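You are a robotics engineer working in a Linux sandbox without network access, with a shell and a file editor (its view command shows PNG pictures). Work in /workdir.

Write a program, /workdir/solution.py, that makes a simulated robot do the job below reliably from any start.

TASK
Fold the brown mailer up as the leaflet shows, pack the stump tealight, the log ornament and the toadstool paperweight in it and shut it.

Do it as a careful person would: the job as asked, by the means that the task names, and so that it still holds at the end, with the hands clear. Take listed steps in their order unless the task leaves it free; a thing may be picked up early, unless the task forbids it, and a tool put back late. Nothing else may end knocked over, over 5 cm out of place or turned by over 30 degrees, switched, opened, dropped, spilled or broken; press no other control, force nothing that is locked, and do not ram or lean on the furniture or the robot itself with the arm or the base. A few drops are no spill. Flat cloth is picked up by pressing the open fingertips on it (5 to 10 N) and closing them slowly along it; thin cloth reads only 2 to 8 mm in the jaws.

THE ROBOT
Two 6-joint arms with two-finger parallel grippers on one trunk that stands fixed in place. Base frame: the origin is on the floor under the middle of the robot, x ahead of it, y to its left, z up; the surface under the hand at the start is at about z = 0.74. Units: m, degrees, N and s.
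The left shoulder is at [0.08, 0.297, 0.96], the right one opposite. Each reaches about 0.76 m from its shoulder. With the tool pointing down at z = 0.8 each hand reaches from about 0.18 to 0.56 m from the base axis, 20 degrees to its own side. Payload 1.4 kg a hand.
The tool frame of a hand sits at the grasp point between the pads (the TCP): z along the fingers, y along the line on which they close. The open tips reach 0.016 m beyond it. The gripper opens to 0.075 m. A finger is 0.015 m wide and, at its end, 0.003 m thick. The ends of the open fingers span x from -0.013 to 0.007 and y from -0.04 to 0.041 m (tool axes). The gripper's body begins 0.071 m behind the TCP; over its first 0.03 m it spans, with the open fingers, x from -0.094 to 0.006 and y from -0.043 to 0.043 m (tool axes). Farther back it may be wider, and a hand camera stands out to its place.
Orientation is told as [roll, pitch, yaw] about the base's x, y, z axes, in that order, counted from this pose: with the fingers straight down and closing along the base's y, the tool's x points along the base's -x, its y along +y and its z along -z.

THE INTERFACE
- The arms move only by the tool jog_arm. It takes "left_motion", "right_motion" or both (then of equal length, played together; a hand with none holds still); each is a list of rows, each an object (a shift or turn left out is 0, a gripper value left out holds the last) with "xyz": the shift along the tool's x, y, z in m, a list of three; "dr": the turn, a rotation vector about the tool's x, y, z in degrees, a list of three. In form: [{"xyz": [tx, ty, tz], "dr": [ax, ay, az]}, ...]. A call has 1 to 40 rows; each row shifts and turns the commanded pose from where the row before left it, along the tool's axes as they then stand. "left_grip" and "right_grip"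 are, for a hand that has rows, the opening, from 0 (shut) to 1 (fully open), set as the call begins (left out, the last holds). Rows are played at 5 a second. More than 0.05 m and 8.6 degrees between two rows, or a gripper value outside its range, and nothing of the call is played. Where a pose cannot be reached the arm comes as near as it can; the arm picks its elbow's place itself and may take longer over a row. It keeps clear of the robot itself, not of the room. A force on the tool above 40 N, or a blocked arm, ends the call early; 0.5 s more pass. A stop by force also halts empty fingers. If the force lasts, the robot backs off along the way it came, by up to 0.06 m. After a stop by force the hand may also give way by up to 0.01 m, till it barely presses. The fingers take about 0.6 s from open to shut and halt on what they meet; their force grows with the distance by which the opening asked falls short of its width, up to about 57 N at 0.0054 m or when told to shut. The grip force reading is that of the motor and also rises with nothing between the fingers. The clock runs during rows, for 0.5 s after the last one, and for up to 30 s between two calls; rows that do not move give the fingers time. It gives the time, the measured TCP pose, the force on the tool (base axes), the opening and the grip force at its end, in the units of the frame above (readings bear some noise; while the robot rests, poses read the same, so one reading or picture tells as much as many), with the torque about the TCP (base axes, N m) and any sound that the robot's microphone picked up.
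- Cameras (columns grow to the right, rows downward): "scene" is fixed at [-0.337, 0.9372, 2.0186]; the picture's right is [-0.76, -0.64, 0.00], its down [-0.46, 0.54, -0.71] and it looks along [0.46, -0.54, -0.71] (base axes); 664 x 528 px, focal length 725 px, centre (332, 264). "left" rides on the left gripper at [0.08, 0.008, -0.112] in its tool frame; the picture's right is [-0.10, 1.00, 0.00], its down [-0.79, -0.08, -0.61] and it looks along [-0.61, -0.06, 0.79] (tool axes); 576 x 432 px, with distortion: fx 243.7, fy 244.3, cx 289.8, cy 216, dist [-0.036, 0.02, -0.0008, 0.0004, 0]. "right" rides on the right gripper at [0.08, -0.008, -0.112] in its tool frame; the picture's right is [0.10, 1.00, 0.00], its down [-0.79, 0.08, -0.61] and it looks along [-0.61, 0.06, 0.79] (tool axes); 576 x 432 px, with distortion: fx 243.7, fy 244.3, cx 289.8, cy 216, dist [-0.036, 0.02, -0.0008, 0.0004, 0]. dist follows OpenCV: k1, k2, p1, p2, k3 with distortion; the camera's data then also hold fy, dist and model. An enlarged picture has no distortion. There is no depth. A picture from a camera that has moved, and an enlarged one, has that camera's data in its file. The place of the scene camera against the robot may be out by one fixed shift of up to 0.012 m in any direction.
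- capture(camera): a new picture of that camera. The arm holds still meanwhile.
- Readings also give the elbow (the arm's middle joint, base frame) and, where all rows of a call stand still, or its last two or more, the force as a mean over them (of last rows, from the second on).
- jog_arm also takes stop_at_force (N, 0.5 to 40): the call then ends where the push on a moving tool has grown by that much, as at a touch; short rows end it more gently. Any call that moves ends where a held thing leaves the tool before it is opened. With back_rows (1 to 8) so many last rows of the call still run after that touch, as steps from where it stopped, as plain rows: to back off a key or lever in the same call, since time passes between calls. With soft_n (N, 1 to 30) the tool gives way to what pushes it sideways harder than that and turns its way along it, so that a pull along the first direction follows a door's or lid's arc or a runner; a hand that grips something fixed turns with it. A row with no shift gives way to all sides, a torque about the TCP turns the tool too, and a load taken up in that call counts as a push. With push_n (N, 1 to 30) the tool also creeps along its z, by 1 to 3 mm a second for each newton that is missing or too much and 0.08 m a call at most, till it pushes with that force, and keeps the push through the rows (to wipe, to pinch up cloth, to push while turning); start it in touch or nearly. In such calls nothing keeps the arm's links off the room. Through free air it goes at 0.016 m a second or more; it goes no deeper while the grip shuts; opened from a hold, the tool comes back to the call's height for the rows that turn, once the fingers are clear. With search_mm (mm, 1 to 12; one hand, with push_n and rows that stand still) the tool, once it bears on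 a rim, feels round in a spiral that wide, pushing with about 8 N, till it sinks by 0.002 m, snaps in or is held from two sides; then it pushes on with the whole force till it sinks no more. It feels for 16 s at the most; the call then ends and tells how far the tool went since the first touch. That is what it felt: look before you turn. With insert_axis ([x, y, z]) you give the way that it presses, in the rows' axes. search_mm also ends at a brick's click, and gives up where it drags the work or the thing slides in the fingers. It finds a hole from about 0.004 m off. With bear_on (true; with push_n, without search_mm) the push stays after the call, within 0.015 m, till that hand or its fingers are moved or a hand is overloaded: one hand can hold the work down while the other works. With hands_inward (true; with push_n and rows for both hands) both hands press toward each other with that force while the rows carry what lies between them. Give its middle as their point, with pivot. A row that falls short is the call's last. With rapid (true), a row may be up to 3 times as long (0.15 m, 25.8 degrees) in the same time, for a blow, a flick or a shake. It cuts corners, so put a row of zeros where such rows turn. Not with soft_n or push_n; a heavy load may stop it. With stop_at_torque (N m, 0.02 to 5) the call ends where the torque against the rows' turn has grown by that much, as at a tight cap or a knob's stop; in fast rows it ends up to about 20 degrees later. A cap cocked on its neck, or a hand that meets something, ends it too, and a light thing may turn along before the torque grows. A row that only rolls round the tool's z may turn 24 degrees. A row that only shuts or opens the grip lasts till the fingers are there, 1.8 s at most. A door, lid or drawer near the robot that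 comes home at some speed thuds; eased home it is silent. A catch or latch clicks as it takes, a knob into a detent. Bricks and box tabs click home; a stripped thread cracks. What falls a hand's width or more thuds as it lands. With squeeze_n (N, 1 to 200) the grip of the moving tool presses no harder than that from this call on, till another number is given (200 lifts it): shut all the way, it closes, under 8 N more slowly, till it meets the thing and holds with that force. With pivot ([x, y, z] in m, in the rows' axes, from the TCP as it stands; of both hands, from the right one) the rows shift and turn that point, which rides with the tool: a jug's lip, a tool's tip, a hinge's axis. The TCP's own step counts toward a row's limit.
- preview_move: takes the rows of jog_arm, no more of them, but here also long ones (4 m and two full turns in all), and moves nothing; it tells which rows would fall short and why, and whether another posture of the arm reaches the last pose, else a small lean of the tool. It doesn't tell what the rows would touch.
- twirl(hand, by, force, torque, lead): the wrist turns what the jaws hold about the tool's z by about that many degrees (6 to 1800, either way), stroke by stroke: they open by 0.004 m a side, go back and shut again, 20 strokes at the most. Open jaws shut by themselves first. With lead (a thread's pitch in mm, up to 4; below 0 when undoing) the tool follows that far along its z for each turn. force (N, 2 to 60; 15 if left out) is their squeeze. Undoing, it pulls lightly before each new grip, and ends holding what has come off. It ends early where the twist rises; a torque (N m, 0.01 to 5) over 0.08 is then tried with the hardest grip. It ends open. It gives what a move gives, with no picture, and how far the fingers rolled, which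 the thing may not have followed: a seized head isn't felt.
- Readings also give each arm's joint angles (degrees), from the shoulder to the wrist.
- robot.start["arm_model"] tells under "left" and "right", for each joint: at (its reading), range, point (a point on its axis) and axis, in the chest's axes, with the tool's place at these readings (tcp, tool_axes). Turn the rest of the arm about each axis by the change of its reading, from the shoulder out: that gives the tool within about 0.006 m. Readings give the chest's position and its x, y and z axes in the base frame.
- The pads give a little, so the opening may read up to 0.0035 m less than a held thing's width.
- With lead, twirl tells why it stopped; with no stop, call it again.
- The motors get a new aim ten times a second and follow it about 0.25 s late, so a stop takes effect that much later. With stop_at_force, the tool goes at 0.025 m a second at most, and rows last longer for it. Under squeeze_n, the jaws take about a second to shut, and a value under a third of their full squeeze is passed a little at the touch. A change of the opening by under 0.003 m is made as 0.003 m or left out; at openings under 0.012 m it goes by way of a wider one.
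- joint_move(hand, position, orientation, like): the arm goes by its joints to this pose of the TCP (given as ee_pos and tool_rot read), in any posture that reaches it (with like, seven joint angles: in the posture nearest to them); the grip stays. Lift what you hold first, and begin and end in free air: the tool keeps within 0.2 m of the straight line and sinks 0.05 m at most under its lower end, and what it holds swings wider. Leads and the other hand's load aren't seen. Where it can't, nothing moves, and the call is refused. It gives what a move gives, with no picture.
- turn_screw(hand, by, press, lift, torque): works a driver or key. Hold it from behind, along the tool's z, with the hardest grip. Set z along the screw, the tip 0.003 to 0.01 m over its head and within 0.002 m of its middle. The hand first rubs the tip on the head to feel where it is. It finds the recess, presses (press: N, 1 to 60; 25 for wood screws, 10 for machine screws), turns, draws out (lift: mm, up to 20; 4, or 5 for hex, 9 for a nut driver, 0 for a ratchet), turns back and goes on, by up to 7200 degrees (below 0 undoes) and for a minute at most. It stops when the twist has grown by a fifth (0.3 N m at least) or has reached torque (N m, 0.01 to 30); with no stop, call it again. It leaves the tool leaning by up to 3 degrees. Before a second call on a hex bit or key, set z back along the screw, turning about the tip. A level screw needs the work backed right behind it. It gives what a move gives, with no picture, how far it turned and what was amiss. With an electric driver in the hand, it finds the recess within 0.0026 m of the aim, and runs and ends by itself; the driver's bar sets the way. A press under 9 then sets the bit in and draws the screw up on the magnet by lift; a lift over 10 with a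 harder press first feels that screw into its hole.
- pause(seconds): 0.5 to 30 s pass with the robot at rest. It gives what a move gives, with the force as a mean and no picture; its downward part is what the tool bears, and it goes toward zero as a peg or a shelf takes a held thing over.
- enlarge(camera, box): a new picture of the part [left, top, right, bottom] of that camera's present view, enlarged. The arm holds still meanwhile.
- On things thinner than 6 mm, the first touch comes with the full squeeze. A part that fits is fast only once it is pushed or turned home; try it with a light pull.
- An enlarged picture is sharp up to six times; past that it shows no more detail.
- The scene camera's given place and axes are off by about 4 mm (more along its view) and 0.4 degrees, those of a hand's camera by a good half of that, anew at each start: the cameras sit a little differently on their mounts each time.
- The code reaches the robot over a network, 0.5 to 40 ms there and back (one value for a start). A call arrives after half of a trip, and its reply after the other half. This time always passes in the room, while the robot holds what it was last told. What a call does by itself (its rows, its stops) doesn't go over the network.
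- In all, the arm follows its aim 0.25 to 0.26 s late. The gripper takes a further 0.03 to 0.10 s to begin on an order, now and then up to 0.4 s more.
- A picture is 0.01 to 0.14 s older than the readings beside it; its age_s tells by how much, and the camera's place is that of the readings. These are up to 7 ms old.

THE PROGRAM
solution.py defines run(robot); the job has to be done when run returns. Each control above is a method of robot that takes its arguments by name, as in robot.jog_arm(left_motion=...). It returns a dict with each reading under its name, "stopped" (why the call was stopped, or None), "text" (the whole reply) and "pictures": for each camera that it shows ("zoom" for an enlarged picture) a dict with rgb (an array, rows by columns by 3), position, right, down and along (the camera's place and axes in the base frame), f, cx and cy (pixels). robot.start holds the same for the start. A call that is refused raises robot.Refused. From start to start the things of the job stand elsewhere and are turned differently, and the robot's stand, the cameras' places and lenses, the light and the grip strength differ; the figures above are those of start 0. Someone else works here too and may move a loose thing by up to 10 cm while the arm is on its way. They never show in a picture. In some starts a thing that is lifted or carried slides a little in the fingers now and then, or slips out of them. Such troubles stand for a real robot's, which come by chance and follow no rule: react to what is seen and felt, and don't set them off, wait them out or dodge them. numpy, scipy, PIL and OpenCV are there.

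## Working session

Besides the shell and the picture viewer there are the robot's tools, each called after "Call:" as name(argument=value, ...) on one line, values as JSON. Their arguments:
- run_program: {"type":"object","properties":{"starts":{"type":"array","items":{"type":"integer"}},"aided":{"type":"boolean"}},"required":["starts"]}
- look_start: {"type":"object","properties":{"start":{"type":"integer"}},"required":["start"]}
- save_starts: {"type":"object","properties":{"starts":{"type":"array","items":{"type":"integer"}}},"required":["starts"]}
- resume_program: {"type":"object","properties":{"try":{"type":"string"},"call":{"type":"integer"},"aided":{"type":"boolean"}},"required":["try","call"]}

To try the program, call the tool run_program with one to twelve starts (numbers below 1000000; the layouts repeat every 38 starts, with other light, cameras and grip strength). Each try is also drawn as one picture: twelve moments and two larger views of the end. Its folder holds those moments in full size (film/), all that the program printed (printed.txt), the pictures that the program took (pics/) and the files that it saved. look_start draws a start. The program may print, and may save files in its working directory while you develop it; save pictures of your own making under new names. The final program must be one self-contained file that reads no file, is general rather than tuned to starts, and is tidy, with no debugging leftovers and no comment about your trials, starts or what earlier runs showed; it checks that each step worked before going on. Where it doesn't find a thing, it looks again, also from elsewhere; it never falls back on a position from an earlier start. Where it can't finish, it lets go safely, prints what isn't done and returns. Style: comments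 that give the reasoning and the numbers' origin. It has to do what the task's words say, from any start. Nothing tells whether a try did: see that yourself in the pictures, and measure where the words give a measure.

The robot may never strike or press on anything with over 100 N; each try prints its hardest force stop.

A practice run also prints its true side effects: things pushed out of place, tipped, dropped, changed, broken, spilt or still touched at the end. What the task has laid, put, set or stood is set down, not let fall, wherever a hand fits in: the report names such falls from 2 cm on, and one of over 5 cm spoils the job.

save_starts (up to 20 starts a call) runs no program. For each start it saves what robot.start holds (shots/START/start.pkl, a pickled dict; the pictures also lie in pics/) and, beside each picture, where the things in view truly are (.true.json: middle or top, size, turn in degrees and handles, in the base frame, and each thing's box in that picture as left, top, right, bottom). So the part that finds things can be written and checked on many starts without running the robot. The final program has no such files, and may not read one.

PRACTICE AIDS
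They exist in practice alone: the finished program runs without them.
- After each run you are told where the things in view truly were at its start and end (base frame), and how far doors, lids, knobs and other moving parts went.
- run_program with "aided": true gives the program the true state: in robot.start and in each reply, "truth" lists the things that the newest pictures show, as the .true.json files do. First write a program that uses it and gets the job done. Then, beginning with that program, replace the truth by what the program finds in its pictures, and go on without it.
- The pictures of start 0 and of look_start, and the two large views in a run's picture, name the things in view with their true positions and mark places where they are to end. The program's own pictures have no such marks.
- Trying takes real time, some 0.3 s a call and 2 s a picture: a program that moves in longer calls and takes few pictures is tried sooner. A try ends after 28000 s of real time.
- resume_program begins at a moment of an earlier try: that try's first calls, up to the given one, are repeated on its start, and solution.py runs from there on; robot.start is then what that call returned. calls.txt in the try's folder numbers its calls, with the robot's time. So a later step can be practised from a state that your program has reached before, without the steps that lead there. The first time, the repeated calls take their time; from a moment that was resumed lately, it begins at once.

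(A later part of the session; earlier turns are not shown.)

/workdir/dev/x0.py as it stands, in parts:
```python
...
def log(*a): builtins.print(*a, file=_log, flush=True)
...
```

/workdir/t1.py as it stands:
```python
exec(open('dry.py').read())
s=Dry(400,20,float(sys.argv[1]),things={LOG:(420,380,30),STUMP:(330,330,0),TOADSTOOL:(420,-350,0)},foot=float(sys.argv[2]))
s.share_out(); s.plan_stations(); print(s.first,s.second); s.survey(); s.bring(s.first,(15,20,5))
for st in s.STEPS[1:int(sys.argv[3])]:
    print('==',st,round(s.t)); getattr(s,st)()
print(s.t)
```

```bash
cd /workdir && python3 t1.py -70 700 8 2>&1 | grep -E 'j5|l4|==|arms|joint' | cut -c1-150; L(){ grep -A$3 "$2" runs/057_start$1/log.txt | cut -c1-250 | sed -E 's/(fe|be|o|t|i)[+-]:-?[0-9]+ ?//g; s/^ +//'; }; echo; L 22 'MARK lid' 45
```

```text
== walls 36
front_wall:234 card -2 (l4 plate/lid)
overbend:209 arms 36 (1 j5/plate)
== all_ears 133
ear:280 card 0 (l4 root+/front ear-)
== outer_walls 198
== inner_walls 255
== contents 341
pack:196 card -2 (l0 j5/tuck)
set_down:146 card -2 (l0 j5/tuck)
set_down:148 card -2 (l0 j5/tuck)
set_down:152 card -2 (l0 j5/tuck)
pack:196 card -2 (r0 j5/tuck)
set_down:146 card -2 (r0 j5/tuck)
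set_down:148 card -2 (r0 j5/tuck)
set_down:152 card -2 (r0 j5/tuck)
== wings 411
== lid 467

MARK lid 448 672s
TRY shut the lid 0 448
675s pinned:449 L (0,91,82)>(-3,90,80) F(0,0,0) w0.0 | F:90 B:90 w+:95 w-:95 (421,-1,-88,0)
676s pinned:450 L (0,91,68)>(1,89,68) F(0,0,1) w0.0 | F:90 B:90 w+:95 w-:95 (421,-1,-88,0)
680s pinned:451 L (-72,140,-18)>(-3,93,61) F(0,-2,-23) w0.0 | F:90 B:90 w+:95 w-:95 (421,-1,-88,0)
683s crease_tuck:452 R (56,-20,225)>(54,-18,229) F(6,-4,3) w45.1 | F:90 B:90 w+:95 w-:95 (421,-1,-88,0)
685s crease_tuck:453 R (56,-20,194)>(55,-17,196) F(-5,3,-2) w45.1 | F:90 B:90 w+:95 w-:95 (421,-1,-88,0)
688s crease_tuck:454 R (56,-20,194)>(55,-17,196) F(-1,1,0) w2.1 | F:90 B:90 w+:95 w-:95 (421,-1,-88,0)
690s crease_tuck:455 R (92,-9,138)>(91,-16,155) F(4,-2,-4) w2.1 | F:90 B:84 lid:-28 tuck:106 w+:95 w-:95 (421,-1,-88,0)
692s crease_tuck:456 R (104,-10,110)>(102,-16,139) F(4,-1,-3) w2.1 | F:90 B:84 lid:-36 tuck:126 w+:95 w-:95 (421,-2,-87,0)
692s crease_tuck:457 R (104,-10,110)>(106,-16,135) F(3,-4,-2) w2.1 | F:90 B:84 lid:-39 tuck:129 w+:95 w-:95 (421,-2,-87,0)
693s crease_tuck:458 R (104,-10,110)>(104,-19,135) F(2,-2,-2) w2.1 | F:90 B:84 lid:-39 tuck:129 w+:95 w-:95 (421,-1,-87,0)
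695s crease_tuck:459 R (65,-20,177)>(65,-18,178) F(1,1,0) w2.1 | F:90 B:88 lid:-17 tuck:73 w+:95 w-:95 (421,-2,-87,0)
696s crease_tuck:460 R (65,-20,177)>(65,-18,177) F(0,0,1) w30.1 | F:90 B:88 lid:-17 tuck:69 w+:95 w-:95 (421,-2,-87,0)
698s crease_tuck:461 R (40,25,220)>(38,27,223) F(3,0,1) w30.1 | F:90 B:89 lid:-17 tuck:69 w+:95 w-:95 (421,-2,-87,0)
700s lower_lid:462 R (118,12,135)>(119,13,142) F(2,0,0) w0.0 | F:90 B:89 lid:-17 tuck:69 w+:95 w-:95 (421,-2,-87,0)
703s lower_lid:463 R (-20,12,82)>(-4,5,99) F(-3,0,-2) w0.0 | F:90 lid:60 tuck:69 w+:95 w-:95 (421,-2,-87,0)
704s lower_lid:464 R (-18,11,76)>(-4,6,91) F(-3,2,-2) w0.0 | F:90 lid:66 tuck:69 w+:95 w-:95 (421,-2,-87,0)
705s lower_lid:465 R (-18,11,76)>(-5,6,91) F(1,-1,-1) w0.0 | F:90 lid:66 tuck:69 w+:95 w-:95 (421,-2,-87,0)
706s lower_lid:466 R (-18,11,76)>(-3,5,94) F(3,-2,-2) w0.0 | F:90 lid:63 tuck:69 w+:95 w-:95 (421,-2,-87,0)
708s lower_lid:467 R (20,10,170)>(19,12,168) F(-1,1,0) w0.0 | F:90 B:91 lid:34 tuck:69 w+:95 w-:95 (421,-2,-87,0)
710s tuck_in:468 R (-9,4,135)>(-9,5,140) F(0,0,0) w71.7 | F:90 lid:34 tuck:69 w+:95 w-:95 (421,-2,-87,0)
712s tuck_in:469 R (-35,8,102)>(-27,8,110) F(-2,0,-1) w71.7 | F:90 lid:49 tuck:69 w+:95 w-:95 (421,-2,-87,0)
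712s tuck_in:470 R (-35,8,102)>(-28,6,110) F(1,0,0) w71.7 | F:90 lid:49 tuck:69 w+:95 w-:95 (421,-2,-87,0)
713s tuck_in:471 R (-35,8,102)>(-27,4,113) F(1,-1,0) w71.7 | F:90 lid:46 tuck:69 w+:95 w-:95 (421,-2,-88,0)
714s tuck_in:472 R (-25,9,96)>(-25,3,104) F(1,-1,-1) w67.9 | F:90 lid:51 tuck:80 w+:95 w-:95 (421,-2,-88,0)
715s tuck_in:473 R (-25,9,96)>(-23,4,106) F(2,-1,-1) w67.9 | F:90 lid:50 tuck:80 w+:95 w-:95 (421,-2,-88,0)
716s tuck_in:474 R (-13,9,92)>(-15,5,100) F(5,0,-2) w61.9 | F:90 lid:50 tuck:100 w+:95 w-:95 (421,-2,-88,0)
717s tuck_in:475 R (-6,9,88)>(-12,5,99) F(4,0,-3) w54.2 | F:90 lid:50 tuck:110 w+:95 w-:95 (421,-2,-88,0)
718s tuck_in:476 R (-6,9,88)>(-9,4,94) F(3,-1,-3) w54.2 | F:90 lid:52 tuck:116 w+:95 w-:95 (421,-2,-88,0)
719s tuck_in:477 R (-23,12,68)>(-13,3,80) F(0,-1,-5) w54.2 | F:90 lid:64 tuck:120 w+:95 w-:95 (421,-2,-88,0)
720s tuck_in:478 R (-23,12,68)>(-12,4,80) F(-1,1,-3) w54.6 | F:90 lid:64 tuck:120 w+:95 w-:95 (421,-2,-88,0)
721s tuck_in:479 R (-23,12,68)>(-12,4,82) F(-1,2,1) w54.2 | F:90 lid:63 tuck:119 w+:95 w-:95 (421,-2,-88,0)
722s tuck_in:480 R (-27,13,52)>(-17,3,69) F(-2,2,-2) w54.2 | F:90 lid:72 tuck:118 w+:95 w-:95 (421,-2,-88,0)
726s tuck_in:481 R (-79,36,13)>(-41,5,62) F(2,0,-11) w70.7 | F:89 lid:91 tuck:88 w+:95 w-:95 (421,-2,-88,0)
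733s tuck_in:482 R (-20,190,150)>(-20,190,150) F(0,0,0) w70.7 | F:89 B:91 lid:91 tuck:88 w-:94 (421,-2,-88,0)
735s pinned:483 L (0,91,66)>(1,87,66) F(0,0,1) w0.0 | F:89 B:91 lid:91 tuck:88 w-:94 (421,-2,-88,0)
736s pinned:484 L (-10,130,105)>(-10,129,102) F(0,0,1) w0.0 | F:89 lid:91 tuck:88 w-:94 (421,-2,-88,0)
739s stand_by:485 L (-19,221,200)>(-19,219,195) F(3,0,2) w0.0 R (-41,218,200)>(-40,221,203) F(-2,0,0) w70.7 | w+:95 w-:94 (421,-2,-88,0)
SEE 486  0.51 0.48 0.44 card98 (433,-1,-88) moved (0,-3,-1) lid=91/91 tuck=84/88 | err w+:-8 
DONE 489 739s F:89 B:91 lid:91 tuck:88 w+:95 w-:94 
```

```bash
cd /workdir && cat > G <<'EOF'
#!/bin/bash
# usage: G RUN_startS pattern lines [keep-regex]  - compact log excerpt without the side panels' angles
grep -m1 -A$3 "$2" runs/$1/log.txt | cut -c1-260 | sed -E 's/(fe|be|o|t|i)[+-]:-?[0-9]+ ?//g; s/^ +[0-9]+s //; s/F:(89|90|91) //; s/B:(89|90|91) //; s/w[+-]:9[3-6] //g; s/ \| / /; s/(crease_|lower_|front_)//'
EOF
chmod +x G; for s in 26 5 29; do echo "== $s"; ./G 057_start$s 'MARK lid' 44 | awk '/^SEE/{print; exit} {print}' | tail -n +3; done
```

```text
== 26
pinned:400 L (0,91,82)>(0,94,86) F(0,-1,-2) w0.0 (428,12,-91,0)
pinned:401 L (0,91,68)>(-1,94,71) F(-1,0,0) w0.0 (428,12,-91,0)
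pinned:402 L (0,91,68)>(0,92,66) F(3,0,-1) w0.0 (428,12,-91,0)
pinned:403 L (-69,134,-15)>(-50,122,2) F(2,-1,-8) w0.0 (428,12,-91,0)
tuck:404 R (54,-20,225)>(54,-22,226) F(3,-2,1) w45.3 (428,12,-91,0)
tuck:405 R (54,-20,194)>(52,-20,188) F(-3,2,-1) w45.3 (428,12,-91,0)
tuck:406 R (54,-20,194)>(53,-20,191) F(0,0,0) w2.2 (428,12,-91,0)
tuck:407 R (92,-9,138)>(96,-14,168) F(1,-1,-5) w2.2 lid:4 tuck:73 (500,6,-92,0)
tuck:408 R (104,-9,111)>(110,-14,160) F(4,-3,-7) w2.2 base:4 lid:3 tuck:90 (502,6,-92,4)
tuck:409 R (104,-9,111)>(109,-18,157) F(1,-2,-9) w2.5 base:3 lid:3 tuck:93 (504,8,-93,3)
tuck:410 R (104,-9,111)>(104,-19,157) F(1,-2,-10) w2.5 lid:2 tuck:92 (504,8,-94,1)
tuck:411 R (64,-20,177)>(66,-20,179) F(-3,2,0) w2.2 lid:5 tuck:49 (474,11,-90,0)
tuck:412 R (64,-20,177)>(65,-19,176) F(0,0,0) w30.1 tuck:48 (474,11,-90,0)
tuck:413 R (40,25,220)>(38,24,218) F(2,-1,1) w30.1 tuck:48 (474,11,-90,0)
lid:414 R (118,12,135)>(117,12,136) F(1,0,0) w0.0 tuck:48 (474,11,-90,0)
lid:415 R (-22,13,81)>(-14,10,87) F(-2,-1,-1) w0.0 lid:5 tuck:47 (369,31,-115,0)
lid:416 R (-19,12,75)>(-17,10,77) F(-4,2,1) w0.0 lid:6 tuck:47 (363,32,-117,0)
lid:417 R (-19,12,75)>(-5,5,92) F(2,-2,0) w0.0 tuck:47 (362,32,-118,0)
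lid:418 R (20,10,170)>(19,10,163) F(0,0,1) w0.0 tuck:47 (362,32,-118,0)
tuck_in:419 R (-10,4,135)>(-15,-2,156) F(4,0,-4) w72.5 lid:10 tuck:58 (361,32,-118,0)
tuck_in:420 R (-36,9,102)>(-32,2,112) F(-3,1,-2) w72.2 lid:40 tuck:47 (361,32,-118,0)
tuck_in:421 R (-36,9,102)>(-29,4,112) F(0,-1,-3) w72.2 lid:38 tuck:47 (361,32,-118,0)
tuck_in:422 R (-36,9,102)>(-26,5,111) F(2,-2,-1) w72.2 lid:36 tuck:47 (361,32,-118,0)
tuck_in:423 R (-26,9,95)>(-12,9,100) F(-3,0,-1) w68.2 lid:27 tuck:47 (357,34,-119,0)
tuck_in:424 R (-26,9,95)>(-23,6,99) F(-3,1,0) w68.2 lid:24 tuck:47 (345,39,-123,0)
tuck_in:425 R (-26,9,95)>(-25,6,101) F(-1,-1,-1) w68.2 lid:22 tuck:47 (343,40,-123,0)
tuck_in:426 R (-13,9,92)>(-16,5,97) F(1,0,0) w61.1 lid:18 tuck:47 (343,40,-123,0)
tuck_in:427 R (-13,9,92)>(-15,5,98) F(0,-1,0) w61.1 lid:18 tuck:47 (343,40,-123,0)
tuck_in:428 R (-7,10,88)>(-8,4,100) F(-1,0,0) w54.2 lid:18 tuck:47 (343,40,-123,0)
tuck_in:429 R (-7,10,88)>(-7,3,96) F(0,0,0) w54.2 lid:18 tuck:47 (343,40,-123,0)
tuck_in:430 R (-23,13,67)>(-17,8,77) F(-2,0,1) w54.2 lid:20 (343,40,-123,0)
tuck_in:431 R (-23,13,67)>(-18,7,78) F(0,-1,1) w54.2 lid:20 (342,41,-123,0)
tuck_in:432 R (-23,13,67)>(-13,3,84) F(1,-1,1) w54.2 lid:18 tuck:47 (342,41,-123,0)
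tuck_in:433 R (-28,14,52)>(-12,0,73) F(-2,-1,-1) w54.2 lid:30 (342,41,-123,0)
tuck_in:434 R (-28,14,52)>(-13,1,73) F(-3,1,-2) w53.9 lid:31 (341,41,-123,0)
tuck_in:435 R (-28,14,52)>(-15,2,72) F(-2,1,-1) w53.9 lid:32 (340,41,-123,0)
tuck_in:436 R (-80,41,12)>(-80,39,14) F(0,0,1) w70.1 lid:18 (306,55,-135,0)
tuck_in:437 R (-20,190,150)>(-22,188,147) F(0,0,0) w70.1 lid:18 tuck:47 (306,55,-135,0)
pinned:438 L (0,91,66)>(-3,95,63) F(2,1,0) w0.0 lid:18 tuck:47 (306,55,-135,0)
pinned:439 L (-10,130,105)>(-10,132,103) F(-3,0,2) w0.0 lid:18 tuck:47 (306,55,-135,0)
stand_by:440 L (-32,220,200)>(-35,220,196) F(-1,0,0) w0.0 R (-28,220,200)>(-29,221,198) F(2,0,1) w70.1 lid:18 tuck:47 (306,55,-135,0)
SEE 441  0.45 0.52 0.34 card99 (305,51,-135) moved (-122,42,-44) lid=21/18 tuck=50/47 err 
== 5
pinned:490 L (0,91,82)>(0,93,83) F(1,-1,-1) w0.0 (421,11,-89,0)
pinned:491 L (0,91,68)>(0,93,70) F(2,-1,0) w0.0 (421,11,-89,0)
pinned:492 L (0,91,68)>(0,92,67) F(2,-1,-1) w0.0 (421,11,-89,0)
pinned:493 L (-70,136,-15)>(-53,127,0) F(0,-1,-9) w0.0 (421,11,-89,0)
tuck:494 R (55,-20,225)>(54,-22,227) F(6,-3,2) w45.2 (421,11,-89,0)
tuck:495 R (55,-20,194)>(55,-21,189) F(5,-2,1) w45.2 (421,11,-89,0)
tuck:496 R (55,-20,194)>(55,-21,192) F(1,-1,0) w2.1 (422,10,-89,0)
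tuck:497 R (92,-9,138)>(99,-14,169) F(2,-1,-5) w2.2 lid:4 tuck:73 (500,6,-90,0)
tuck:498 R (104,-10,111)>(113,-14,163) F(3,-2,-6) w2.2 base:2 lid:2 tuck:90 (502,7,-90,2)
tuck:499 R (104,-10,111)>(108,-17,160) F(3,-2,-9) w2.5 lid:2 tuck:92 (503,8,-91,1)
tuck:500 R (104,-10,111)>(105,-18,159) F(1,-3,-9) w2.6 lid:4 tuck:91 (503,9,-91,0)
tuck:501 R (64,-20,177)>(68,-20,179) F(0,0,0) w2.1 lid:6 tuck:49 (471,11,-89,0)
tuck:502 R (64,-20,177)>(66,-20,176) F(0,0,1) w30.2 tuck:48 (471,11,-89,0)
tuck:503 R (40,25,220)>(38,25,217) F(2,0,-1) w30.2 tuck:48 (471,11,-89,0)
lid:504 R (118,12,135)>(117,14,136) F(-5,1,0) w0.0 tuck:48 (471,11,-89,0)
lid:505 R (-21,13,81)>(-13,13,85) F(2,-2,-2) w0.0 lid:4 tuck:47 (365,29,-115,0)
lid:506 R (-19,11,76)>(-13,12,78) F(-2,0,-2) w0.0 lid:6 tuck:47 (364,29,-115,0)
lid:507 R (-19,11,76)>(-7,5,89) F(3,-2,0) w0.0 lid:3 tuck:47 (363,29,-116,0)
lid:508 R (-19,11,76)>(-3,3,92) F(2,-1,0) w0.0 lid:2 tuck:47 (363,29,-116,0)
lid:509 R (20,10,170)>(20,10,163) F(0,0,0) w0.0 lid:2 tuck:47 (363,29,-116,0)
tuck_in:510 R (-9,4,135)>(-13,-2,157) F(1,-1,-6) w72.5 lid:10 tuck:54 (356,29,-119,0)
tuck_in:511 R (-36,9,102)>(-31,8,102) F(-3,0,0) w72.2 lid:9 tuck:47 (324,40,-130,0)
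tuck_in:512 R (-36,9,102)>(-30,6,108) F(4,-2,0) w72.2 lid:7 tuck:47 (323,41,-130,0)
tuck_in:513 R (-36,9,102)>(-25,2,115) F(2,-1,0) w72.2 lid:7 tuck:47 (323,41,-130,0)
tuck_in:514 R (-26,9,96)>(-17,3,105) F(-2,0,1) w68.3 lid:7 tuck:47 (323,41,-130,0)
tuck_in:515 R (-26,9,96)>(-22,5,104) F(-2,1,0) w68.3 lid:7 tuck:47 (323,41,-130,0)
tuck_in:516 R (-13,9,92)>(-9,5,101) F(0,-1,0) w61.2 lid:7 tuck:47 (323,41,-130,0)
tuck_in:517 R (-13,9,92)>(-15,5,98) F(-1,1,0) w61.2 lid:7 tuck:47 (323,41,-130,0)
tuck_in:518 R (-7,9,88)>(-9,5,97) F(0,-1,0) w54.2 lid:7 tuck:47 (323,41,-130,0)
tuck_in:519 R (-7,9,88)>(-7,3,95) F(-4,1,1) w54.2 lid:7 tuck:47 (323,41,-130,0)
tuck_in:520 R (-23,13,68)>(-18,5,78) F(-3,1,-3) w54.1 lid:13 tuck:47 (323,41,-130,0)
tuck_in:521 R (-23,13,68)>(-18,7,78) F(1,-1,-1) w54.2 lid:12 tuck:47 (322,41,-131,0)
tuck_in:522 R (-23,13,68)>(-12,3,83) F(4,-2,-1) w54.2 lid:9 tuck:47 (322,41,-131,0)
tuck_in:523 R (-28,13,52)>(-6,-1,77) F(-3,0,-3) w54.0 lid:20 tuck:47 (322,41,-131,0)
tuck_in:524 R (-28,13,52)>(-23,8,62) F(-1,0,1) w54.2 base:5 lid:11 tuck:46 (307,52,-131,5)
tuck_in:525 R (-28,13,52)>(-19,7,65) F(1,-1,1) w54.2 base:2 lid:9 tuck:46 (302,55,-134,2)
tuck_in:526 R (-80,39,13)>(-79,38,14) F(-1,1,0) w70.2 lid:7 (297,55,-138,0)
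tuck_in:527 R (-20,190,150)>(-20,189,146) F(0,0,1) w70.2 lid:7 tuck:46 (297,55,-138,0)
pinned:528 L (0,91,66)>(-4,96,61) F(1,-1,1) w0.0 lid:7 tuck:46 (297,55,-138,0)
pinned:529 L (-10,130,105)>(-11,133,101) F(-1,1,1) w0.0 lid:7 tuck:46 (297,55,-138,0)
stand_by:530 L (-26,220,200)>(-28,222,196) F(1,-1,1) w0.0 R (-34,219,200)>(-33,220,199) F(-3,0,0) w70.2 lid:7 tuck:46 (297,55,-138,0)
SEE 531  0.34 0.29 0.29 card97 (303,109,-48) moved (-121,102,41) lid=10/7 tuck=49/46 err 
== 29
pinned:399 L (0,91,82)>(-3,92,82) F(1,0,-1) w0.0 (445,-2,-90,0)
pinned:400 L (0,91,68)>(0,91,71) F(1,0,-1) w0.0 (445,-2,-90,0)
pinned:401 L (0,91,68)>(-1,91,68) F(0,1,0) w0.0 (445,-2,-90,0)
pinned:402 L (-72,138,-20)>(-53,126,-2) F(0,-1,-9) w0.0 (445,-2,-90,0)
tuck:403 R (53,-20,225)>(53,-16,228) F(5,-1,2) w45.2 (445,-2,-90,0)
tuck:404 R (54,-20,194)>(53,-18,193) F(-4,2,-1) w45.2 (445,-2,-90,0)
tuck:405 R (54,-20,194)>(51,-17,192) F(-2,1,0) w2.0 (445,-2,-90,0)
tuck:406 R (91,-9,138)>(96,-12,168) F(0,0,-4) w2.2 lid:5 tuck:70 (524,-7,-91,0)
tuck:407 R (103,-10,110)>(108,-12,162) F(2,-1,-7) w2.2 base:2 lid:4 tuck:87 (525,-6,-92,2)
tuck:408 R (103,-10,110)>(110,-15,160) F(2,0,-10) w2.5 base:2 lid:3 tuck:92 (527,-5,-93,2)
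tuck:409 R (103,-10,110)>(105,-18,159) F(2,-3,-9) w2.5 lid:4 tuck:90 (528,-3,-94,0)
tuck:410 R (64,-20,177)>(65,-18,179) F(-1,-1,0) w2.0 lid:5 tuck:49 (491,0,-90,0)
tuck:411 R (64,-20,177)>(65,-18,178) F(-1,1,0) w30.0 tuck:47 (491,0,-90,0)
tuck:412 R (40,25,220)>(38,27,221) F(0,0,2) w30.0 tuck:47 (491,0,-90,0)
lid:413 R (118,12,135)>(116,15,138) F(7,-2,1) w0.0 tuck:47 (491,0,-90,0)
lid:414 R (-22,12,81)>(-6,4,112) F(-1,0,-10) w0.0 lid:11 tuck:46 (401,16,-107,0)
lid:415 R (-20,11,76)>(-7,2,113) F(-3,-1,-12) w0.0 lid:12 tuck:46 (401,16,-107,0)
lid:416 R (-20,11,76)>(-6,2,113) F(5,-5,-19) w0.0 lid:12 tuck:46 (401,16,-107,0)
lid:417 R (-20,11,76)>(-5,1,115) F(4,-4,-22) w0.0 lid:11 tuck:46 (402,16,-106,0)
lid:418 R (20,10,170)>(16,9,167) F(-1,-1,1) w0.0 tuck:46 (401,16,-107,0)
tuck_in:419 R (-10,4,135)>(-18,-1,158) F(-4,0,-5) w72.0 lid:10 tuck:62 (383,18,-112,0)
tuck_in:420 R (-37,8,102)>(-31,3,117) F(-3,1,-3) w71.7 lid:40 tuck:46 (383,18,-112,0)
tuck_in:421 R (-37,8,102)>(-30,4,114) F(0,1,-3) w71.7 lid:41 tuck:46 (383,18,-112,0)
tuck_in:422 R (-37,8,102)>(-28,4,111) F(1,0,-2) w71.7 lid:42 tuck:46 (383,18,-112,0)
tuck_in:423 R (-27,9,96)>(-12,9,101) F(-4,2,-2) w67.8 lid:34 tuck:46 (381,19,-113,0)
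tuck_in:424 R (-27,9,96)>(-24,6,100) F(-1,1,-1) w67.8 lid:26 tuck:46 (365,26,-117,0)
tuck_in:425 R (-27,9,96)>(-25,6,100) F(2,-2,0) w67.8 lid:24 tuck:46 (363,27,-117,0)
tuck_in:426 R (-14,9,92)>(-19,7,93) F(0,0,0) w61.7 lid:20 tuck:46 (363,27,-117,0)
tuck_in:427 R (-14,9,92)>(-15,5,98) F(1,0,1) w61.7 lid:20 tuck:46 (363,27,-117,0)
tuck_in:428 R (-7,9,88)>(-9,4,98) F(1,-1,0) w54.8 lid:20 tuck:46 (363,27,-117,0)
tuck_in:429 R (-7,9,88)>(-7,4,96) F(-1,1,0) w54.8 lid:20 tuck:46 (363,27,-117,0)
tuck_in:430 R (-24,12,68)>(-16,6,79) F(-1,0,-1) w54.8 lid:21 (363,27,-117,0)
tuck_in:431 R (-24,12,68)>(-17,6,80) F(-2,0,0) w54.5 lid:21 (363,27,-117,0)
tuck_in:432 R (-24,12,68)>(-16,5,82) F(0,-1,0) w54.8 lid:20 tuck:46 (363,27,-118,0)
tuck_in:433 R (-29,13,52)>(-13,1,76) F(-2,-1,-2) w54.5 lid:32 (363,27,-118,0)
tuck_in:434 R (-29,13,52)>(-13,1,75) F(-2,0,-2) w54.5 lid:32 (362,27,-118,0)
tuck_in:435 R (-29,13,52)>(-13,1,75) F(-2,0,-3) w54.5 lid:34 (362,27,-118,0)
tuck_in:436 R (-81,38,13)>(-78,36,18) F(0,0,-1) w69.5 lid:19 (321,41,-131,0)
tuck_in:437 R (-20,190,150)>(-22,190,146) F(-1,0,0) w69.5 lid:19 tuck:45 (321,41,-131,0)
pinned:438 L (0,91,66)>(-4,95,61) F(1,0,0) w0.0 lid:19 tuck:45 (321,41,-131,0)
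pinned:439 L (-10,130,105)>(-9,130,104) F(0,0,1) w0.0 lid:19 tuck:45 (321,41,-131,0)
stand_by:440 L (-28,220,200)>(-29,219,198) F(1,0,1) w0.0 R (-32,220,200)>(-33,222,199) F(0,0,0) w69.5 lid:19 tuck:45 (321,41,-131,0)
SEE 441  0.42 0.43 0.36 card99 (316,40,-131) moved (-123,42,-41) lid=21/19 tuck=87/45 err tuck:42 
```

```bash
cd /workdir && for s in 3 7; do echo "== $s"; ./G 057_start$s 'MARK lid' 100 | grep -E '^(pinned|SEE|tuck_in|TRY|stand)' | awk '/^tuck_in/{a[n++]=$0; next} {if(n){for(i=n-6;i<n;i++)if(i>=0)print a[i]; n=0}; print}' | cut -c1-150 | head -32; done; for s in 8 10; do ./G 057_start$s 'MARK lid' 100 | grep -E '^(pinned)' | head -4| tail -2; done
```

```text
== 3
TRY shut the lid 0 539
pinned:540 L (0,91,82)>(1,92,86) F(-3,0,1) w0.0 (434,-1,-96,0)
pinned:541 L (0,91,68)>(1,91,72) F(-1,-1,-1) w0.0 (434,-1,-96,0)
pinned:542 L (0,91,68)>(1,91,69) F(0,0,0) w0.0 (434,-1,-96,0)
pinned:543 L (-68,128,-20)>(-3,89,57) F(1,-1,-20) w0.0 (434,-1,-96,0)
tuck_in:570 R (-22,14,67)>(-11,3,84) F(0,1,-1) w54.1 lid:56 tuck:124 (434,-1,-96,0)
tuck_in:571 R (-27,15,52)>(-13,3,73) F(1,0,-3) w54.1 lid:64 tuck:125 w-:97 (434,-1,-96,0)
tuck_in:572 R (-27,15,52)>(-14,3,73) F(0,1,-3) w54.1 lid:64 tuck:125 w-:97 (434,-1,-96,0)
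tuck_in:573 R (-27,15,52)>(-14,3,73) F(0,1,-2) w54.1 lid:64 tuck:125 w-:97 (434,-1,-96,0)
tuck_in:574 R (-79,45,11)>(-24,4,65) F(-1,0,-12) w69.7 lid:83 tuck:96 w-:118 (434,-1,-96,0)
tuck_in:575 R (-20,190,150)>(-21,189,148) F(0,0,0) w69.7 lid:81 tuck:98 w-:113 (434,-1,-96,0)
pinned:576 L (0,91,66)>(-3,90,62) F(1,0,3) w0.0 lid:79 tuck:99 w-:107 (433,0,-95,0)
pinned:577 L (-10,130,105)>(-12,130,103) F(-2,0,2) w0.0 lid:79 tuck:99 (433,0,-95,0)
stand_by:578 L (-55,215,200)>(-54,214,198) F(-1,1,0) w0.0 R (-5,222,200)>(-6,224,200) F(1,1,0) w69.7 lid:79 tuck:99 (433,0,-95,0)
SEE 579  0.61 0.43 0.44 card89 (434,-2,-95) moved (-3,2,2) lid=83/79 tuck=85/99 err tuck:-14 w-:-6 
TRY shut the lid 1 581
pinned:582 L (0,91,82)>(1,90,85) F(-3,0,0) w0.0 lid:79 tuck:99 (433,0,-95,0)
pinned:583 L (0,91,68)>(1,91,72) F(-1,-1,-1) w0.0 lid:79 tuck:99 (433,0,-95,0)
pinned:584 L (0,91,68)>(0,91,69) F(0,0,-1) w0.0 lid:79 tuck:99 (433,0,-95,0)
pinned:585 L (-68,130,-19)>(-5,89,57) F(2,-2,-22) w0.0 lid:79 tuck:99 w-:100 (433,0,-95,0)
tuck_in:596 R (-22,14,67)>(-12,2,84) F(-2,0,-2) w54.6 lid:82 tuck:96 w-:105 (433,0,-95,0)
tuck_in:597 R (-26,15,52)>(-11,-3,82) F(-1,-1,-6) w54.3 lid:86 tuck:93 w-:118 (433,0,-95,0)
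tuck_in:598 R (-26,15,52)>(-11,-2,82) F(1,-2,-8) w54.3 lid:86 tuck:93 w-:118 (433,0,-95,0)
tuck_in:599 R (-26,15,52)>(-10,-1,83) F(-1,0,-7) w54.3 lid:86 tuck:93 w-:118 (433,0,-95,0)
tuck_in:600 R (-78,44,11)>(-30,3,65) F(0,0,-12) w70.5 lid:85 tuck:94 w-:118 (433,0,-95,0)
tuck_in:601 R (-20,190,150)>(-22,190,149) F(0,0,0) w70.2 lid:84 tuck:95 w-:117 (433,0,-95,0)
pinned:602 L (0,91,66)>(-2,89,64) F(-1,-1,1) w0.0 lid:83 tuck:96 w-:99 (432,0,-94,0)
pinned:603 L (-10,130,105)>(-12,130,103) F(-3,0,2) w0.0 lid:83 tuck:96 (432,0,-94,0)
stand_by:604 L (-48,217,200)>(-50,214,198) F(0,0,2) w0.0 R (-11,222,200)>(-13,223,200) F(-2,0,0) w70.2 lid:83 tuck:96 (432,0,-94,0)
SEE 605  0.58 0.35 0.31 card96 (433,-3,-95) moved (-1,0,0) lid=86/83 tuck=92/96 err w-:-6 
== 7
TRY shut the lid 0 451
pinned:452 L (0,91,82)>(-3,91,86) F(2,-1,-2) w0.0 (441,6,-91,0)
pinned:453 L (0,91,68)>(-1,91,72) F(0,0,0) w0.0 (441,6,-91,0)
pinned:454 L (0,91,68)>(-2,91,67) F(0,-1,-1) w0.0 (441,6,-91,0)
pinned:455 L (0,91,68)>(1,92,68) F(1,0,0) w0.0 (441,6,-91,0)
pinned:456 L (-70,133,-18)>(-2,92,58) F(1,-1,-21) w0.0 (441,6,-91,0)
tuck_in:481 R (-24,13,67)>(-13,4,80) F(0,0,-3) w54.6 lid:63 tuck:119 (441,6,-91,0)
tuck_in:482 R (-24,13,67)>(-13,4,80) F(0,0,-1) w54.8 lid:63 tuck:119 (441,6,-91,0)
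tuck_in:483 R (-24,13,67)>(-14,4,82) F(0,-1,-2) w54.4 lid:62 tuck:117 (441,6,-91,0)
tuck_in:484 R (-28,14,52)>(-18,4,68) F(0,1,-1) w54.6 lid:72 tuck:117 (441,6,-91,0)
tuck_in:485 R (-80,41,11)>(-41,4,60) F(1,-1,-10) w69.6 lid:91 tuck:88 (441,6,-91,0)
tuck_in:486 R (-20,190,150)>(-22,189,148) F(-1,0,0) w69.6 lid:91 tuck:88 (441,6,-91,0)
pinned:487 L (0,91,66)>(0,90,65) F(0,0,0) w0.0 lid:91 tuck:88 (439,8,-90,0)
pinned:488 L (-10,130,105)>(-10,131,100) F(2,1,2) w0.0 base:11 lid:91 tuck:88 (427,59,-90,11)
stand_by:489 L (-35,219,200)>(-36,220,192) F(0,1,2) w0.0 R (-25,221,200)>(-25,221,202) F(2,0,1) w69.6 base:52 lid:91 tuck:88 w+:90 (393,228,-129,52)
SEE 490  0.32 0.34 0.17 card53 (387,211,-18) moved (-50,206,73) lid=-19/91 tuck=108/88 err base:-52 lid:-110 tuck:20 w+:6 
stand_by:493 L (-50,57,200)>(-50,59,193) F(-2,-1,1) w0.0 R (85,362,200)>(87,360,201) F(-2,0,-1) w69.6 base:52 lid:91 tuck:88 w+:90 (341,286,-128,52)
SEE 494  0.30 0.27 0.27 card60 (350,234,-31) moved (-37,23,-13) lid=-26/91 tuck=81/88 err base:-52 lid:-117 tuck:-7 w+:6 
stand_by:497 L (-32,35,200)>(-33,37,195) F(-2,0,1) w0.0 R (193,343,200)>(195,341,200) F(-1,1,-1) w69.6 base:52 lid:91 tuck:88 w+:90 (325,285,-127,52)
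SEE 498  0.21 0.40 0.22 card66 (339,227,-26) moved (-11,-7,4) lid=-19/91 tuck=70/88 err base:-52 lid:-111 tuck:-18 w+:6 
pinned:492 L (0,91,68)>(0,91,67) F(0,0,0) w0.0 lid:-2 (438,-1,-89,0)
pinned:493 L (-72,138,-19)>(-3,92,60) F(2,-4,-23) w0.0 lid:-2 (438,-1,-89,0)
pinned:421 L (0,91,68)>(0,91,68) F(0,-2,-2) w0.0 (432,14,-85,0)
pinned:422 L (-71,142,-15)>(-4,95,60) F(0,-1,-23) w0.0 (432,14,-85,0)
```

```bash
cd /workdir; ls; wc -l src/*.py; cat src/f_porter.py
```

```text
G
L
LL
LS
S
__pycache__
build.sh
col.py
dev
dry.py
fit0.py
fit1.py
fit2.py
fit3.py
fits.pkl
geo.py
model.py
mont.py
pics
rect.py
resume.sh
rp.py
runs
sheet.py
shots
solution.py
src
src_053
src_056
src_057
start0
t1.py
t2.py
t3.py
t4.py
t5.py
t6.py
t7.py
t8.py
t9.py
t_find.py
t_probe.py
t_stiff.py
t_table.py
t_things.py
v
vw.py
   245 src/a_geom.py
   119 src/b_belief.py
   395 src/c_vision.py
   200 src/d_motion.py
   142 src/e_watch.py
   202 src/f_porter.py
   520 src/g_fold.py
   170 src/h_job.py
  1993 total


# ------------------------------------------------------------- carrying things

OTHER = {'left': 'right', 'right': 'left'}
GRIP = np.array([-3., 0., 10.])         # the middle of the pads' ends, in the tool frame
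WIDTH = {LOG: 21, STUMP: 47, TOADSTOOL: 45}
OPENING = {LOG: 45, STUMP: 75, TOADSTOOL: 72}


def low_pose(spot, R, opening):
    """The hand round a thing at spot (x, y), its lowest corner just clear of the table."""
    drop = -((block(-7, 5, -opening / 2, opening / 2, TIP[2], TIP[2]) - GRIP) @ R[2]).min()
    return np.r_[spot[:2], TABLE + 1 + drop] - R @ GRIP, R


def slot(name):
    """Where a thing goes in the box and how the hand stands there: (ahead, out, yaw, lean).

    The log lies across the middle and the round ones beside it, 8 mm from it and from the wings.
    The fingers widen toward the hand, so they close along the box on the log, which goes in first,
    and across it on the others. The lean keeps their fins off the lid and the log."""
    return (2, 0, 0, 30) if name == LOG else (1, 44, 90, 18)


class Porter(Watcher):

    def __init__(self, robot):
        super().__init__(robot)
        self.hand_for = {}
        self.taken = None

    def share_out(self):
        """Each hand gets the round thing nearer to it, the log goes to the hand on its side."""
        right, left = sorted((STUMP, TOADSTOOL), key=lambda name: self.things[name][1])
        self.hand_for = {LOG: 'left' if self.things[LOG][1] > 0 else 'right', left: 'left', right: 'right'}

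    def inside_table(self, spot):
        return cv2.pointPolygonTest(self.table[:, :2].astype(np.float32), (float(spot[0]), float(spot[1])), True)

    def rear_at(self, y):
        return np.interp(y, GRID[0, :, 1], self.rear)

    def obstacles(self, handled):
        """Points on all that a hand must keep off: standing card, the other things, the leaflet, which
        leans back by over 30 degrees, and whatever stands beside the table."""
        card = card_points(self.mailer, self.belief.angles())
        heights = range(0, 170, 20)
        foot = np.c_[self.rear, GRID[0, :, 1], np.full(len(self.rear), TABLE)][::3]
        sides = self.table[abs(self.table[:, 1]) > 480]
        return cKDTree(np.concatenate(
            [card[card[:, 2] > TABLE + 10]] + [laid(SHAPES[name], place) for name, place in self.things.items() if name != handled]
            + [foot + (.55 * z, 0, z) for z in heights] + [sides + z * UP for z in heights[3:]]))

    @staticmethod
    def room(hand, poses, points, obstacles=None):
        """The least of what these poses leave to the joints' limits, the chest and the obstacles, less
        a reserve of 5 degrees, 30 mm and 10 mm, and 10 at the most."""
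        least = 10
        for p, R in poses:
            least = min(least, joint_margin(hand, p, R) - 5, off_chest(points @ R.T + p) - 30)
            if obstacles is not None and least > -5:
                least = min(least, obstacles.query(points @ R.T + p, distance_upper_bound=20)[0].min() - 10)
        return least

    def packing(self, name, place, obstacles=None):
        """The best grip from which the thing at place can go to its slot as it is held: (room, tool axes)."""
        hand, (*_, yaw, lean) = self.hand_for[name], slot(name)
        points, options = hand_points(OPENING[name]), []
        for way in (place[2], place[2] + 180) if name == LOG else range(0, 360, 15):
            pose = low_pose(place, attitude(way, lean), OPENING[name])
            room = self.room(hand, (pose, lifted(pose, 70)), points, obstacles)
            options.append((room - abs(wrap(way + yaw * SIDE[hand] / 2)) / 60, room, pose[1]))
        return max(options, key=lambda option: option[0])[1:]

    def parking(self, name, zone):
        """A grip and the nearest spot outside the zone from where the thing can be packed: (tool axes, spot, turn)."""
        hand, place, opening = self.hand_for[name], self.things[name], OPENING[name]
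        points, obstacles, grips = hand_points(opening), self.obstacles(name), []
        for way in (place[2], place[2] + 180) if name == LOG else range(0, 360, 20):
            for lean in (15, 0, 30, -15, 45):
                for roll in (0, -8, 8, -16, 16, -24, 24) if name == LOG else (0,):
                    pose = low_pose(place, attitude(way, lean, roll), opening)
                    room = self.room(hand, (pose, lifted(pose, 70)), points, obstacles)
                    grips.append((room - abs(lean - 15) / 12 - abs(roll) / 3 - abs(wrap(way)) / 90, room, pose))
        grips.sort(key=lambda grip: -grip[0])
        spots = np.array([(x, y * SIDE[hand]) for x in range(280, 560, 20) for y in range(180, 500, 20)], float)
        others = np.array([other[:2] for key, other in self.things.items() if key != name])
        spots = spots[(zone.query(spots)[0] > 68) & (cKDTree(others).query(spots)[0] > 95)]
        spots = [spot for spot in spots if self.inside_table(spot) > 50 and spot[0] < self.rear_at(spot[1]) - 60]
        # Near is good, and so is the middle of the arm's reach.
        spots.sort(key=lambda spot: np.linalg.norm(spot - place[:2]) + np.linalg.norm(spot - (400, 330 * SIDE[hand])))
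        for spot in spots:
            for spin in (0, 30, -30, 60, -60, 90, -90):
                if self.packing(name, np.r_[spot, place[2] + spin])[0] < 8:
                    continue
                for _, room, pose in grips[:10]:
                    end = low_pose(spot, rz(spin) @ pose[1], opening)
                    way = lifted(blend(pose, end, .5), 30), end, lifted(end, 70)
                    if room > -5 and self.room(hand, way, points, obstacles) > 0:
                        return pose[1], spot, spin
        raise Failed('find room for the ' + name)

    def travel(self, hand, pose, **options):
        """Through free air to a pose over the table, turning the way that the wrist allows."""
        start = lifted(self.goal[hand], max(0, TABLE + 110 - self.goal[hand][0][2]))
        end = lifted(pose, max(0, TABLE + 110 - pose[0][2]))
        middle = blend(start, end, .5)
        if np.linalg.norm(pose[0][:2] - self.goal[OTHER[hand]][0][:2]) < 250:
            self.go_to([OTHER[hand]], *LOOKOUTS[0])
        if joint_margin(hand, *middle) < 5:
            middle = (middle[0] + (380, 300 * SIDE[hand], TABLE + 130)) / 2, attitude(0, 15)
        self.move({hand: [start, middle, end, pose]}, **options)

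    def take(self, name, choose_grip):
        """Grip a thing with the tool axes that choose_grip gives for its latest place. It may have been
        moved, so the hand looks again from right above it. Returns the thing's foot in the tool frame."""
        hand = self.hand_for[name]
        for _ in range(5):
            before = self.things[name]
            self.travel(hand, lifted(low_pose(before, choose_grip(), OPENING[name]), 65), grip={hand: OPENING[name]})
            if name not in self.note_things([self.look(hand)]):
                raise Missed
            if np.linalg.norm(self.things[name][:2] - before[:2]) < 20:
                break
        place = self.things[name]
        R = self.goal[hand][1]
        if name == LOG:
            R = rz(wrap(2 * (place[2] - before[2])) / 2) @ R
        pose = low_pose(place, R, OPENING[name])
        self.steer(hand, lifted(pose, 24), GRIP, (0, 0, 0), 2, reach=8, step=20)
        self.steer(hand, pose, GRIP, (0, 0, 0), 2.5, reach=8, tries=1, step=10)
        self.pinch(hand, 15, WIDTH[name] - 7, WIDTH[name] + 7, rest=7)
        p, R = self.pose(hand)
        foot = R.T @ (np.r_[place[:2], TABLE] - p) * (1, 0, 1)
        self.taken = foot, np.r_[place[:2], TABLE], R
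        return foot

    def still_holding(self, name):
        if abs(self.opening(self.hand_for[name]) - WIDTH[name]) > 7:
            raise Missed

    def set_down(self, name, foot, spot, R, opening):
        """Lower the held thing till its foot is at spot, let go and rise."""
        hand, pose = self.hand_for[name], (spot - R @ foot, R)
        self.steer(hand, lifted(pose, 6), foot, (0, 0, 0), 2, reach=8, step=12)
        self.still_holding(name)
        self.move({hand: [lifted(pose, -1.5)]}, step=4)
        self.move({}, grip={hand: opening}, rest=3)
        self.taken = None
        self.relax(hand)
        self.move({hand: [lifted(pose, 25), lifted(pose, 85)]}, step=25)

    def put_back(self, name):
        """Return a thing that is still in the hand to where it was taken from."""
        taken, self.taken, hand = self.taken, None, self.hand_for[name]
        if taken is not None:
            self.still_holding(name)
            foot, spot, R = taken
            ahead, out, z = self.spot(hand, foot)
            height = max(z, 80 if max(abs(ahead), abs(out)) < 130 else 25)
            self.move({hand: [lifted(self.goal[hand], height - z), (spot + height * UP - R @ foot, R)]}, step=25)
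            self.set_down(name, *taken, OPENING[name])

    def park(self, name, zone):
        """Carry a thing out of the zone, just high enough to pass over what is in between."""
        hand, plan = self.hand_for[name], []

        def choose_grip():
            plan[:] = self.parking(name, zone)
            return plan[0]
        foot = self.take(name, choose_grip)
        (_, spot, spin), start, pose = plan, self.things[name], self.goal[hand]
        others = cKDTree([other[:2] for key, other in self.things.items() if key != name])
        height = 12 if others.query(np.linspace(start[:2], spot, 20))[0].min() > 85 else 30
        R = rz(spin) @ pose[1]
        self.move({hand: [lifted(pose, height)]}, step=12)
        self.move({hand: [(np.r_[spot, TABLE + height] - R @ foot, R)]}, step=30)
        self.set_down(name, foot, np.r_[spot, TABLE], R, OPENING[name])
        self.things[name] = np.r_[spot, start[2] + spin]

    def pack(self, name):
        """Carry a thing round the wing and over the side wall to its slot."""
        hand, (ahead, out, yaw, lean) = self.hand_for[name], slot(name)
        foot = self.take(name, lambda: self.packing(name, self.things[name], self.obstacles(name))[1])
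        tip = foot * (1, SIDE[hand], 1)
        pose, beside = self.goal[hand], self.at(hand, -12, 185, 80, yaw, lean, 0, tip)
        way = [lifted(pose, 30), blend(lifted(pose, 30), beside, .5), beside]
        if joint_margin(hand, *way[1]) < 5:
            way[1] = way[1][0], attitude(0, lean)
        self.move({hand: way[:1]}, step=15)
        self.relax(hand)
        self.move({hand: way[1:]}, step=30)
        self.still_holding(name)
        self.move({hand: [self.at(hand, -8, out, 78, yaw, lean, 0, tip)]}, step=25)
        self.steer(hand, self.at(hand, ahead, out, 30, yaw, lean, 0, tip), foot, (0, 0, 0), 2, reach=8, step=15)
        p, R = self.at(hand, ahead, out, CARD, yaw, lean, 0, tip)
        self.set_down(name, foot, p + R @ foot, R, WIDTH[name] + 9)
        del self.things[name]
        self.packed.add(name)
        self.look(hand)
        self.move({hand: [self.at(hand, -15, out, 100, yaw, lean), self.at(hand, -25, 180, 120, yaw, lean)]})
```

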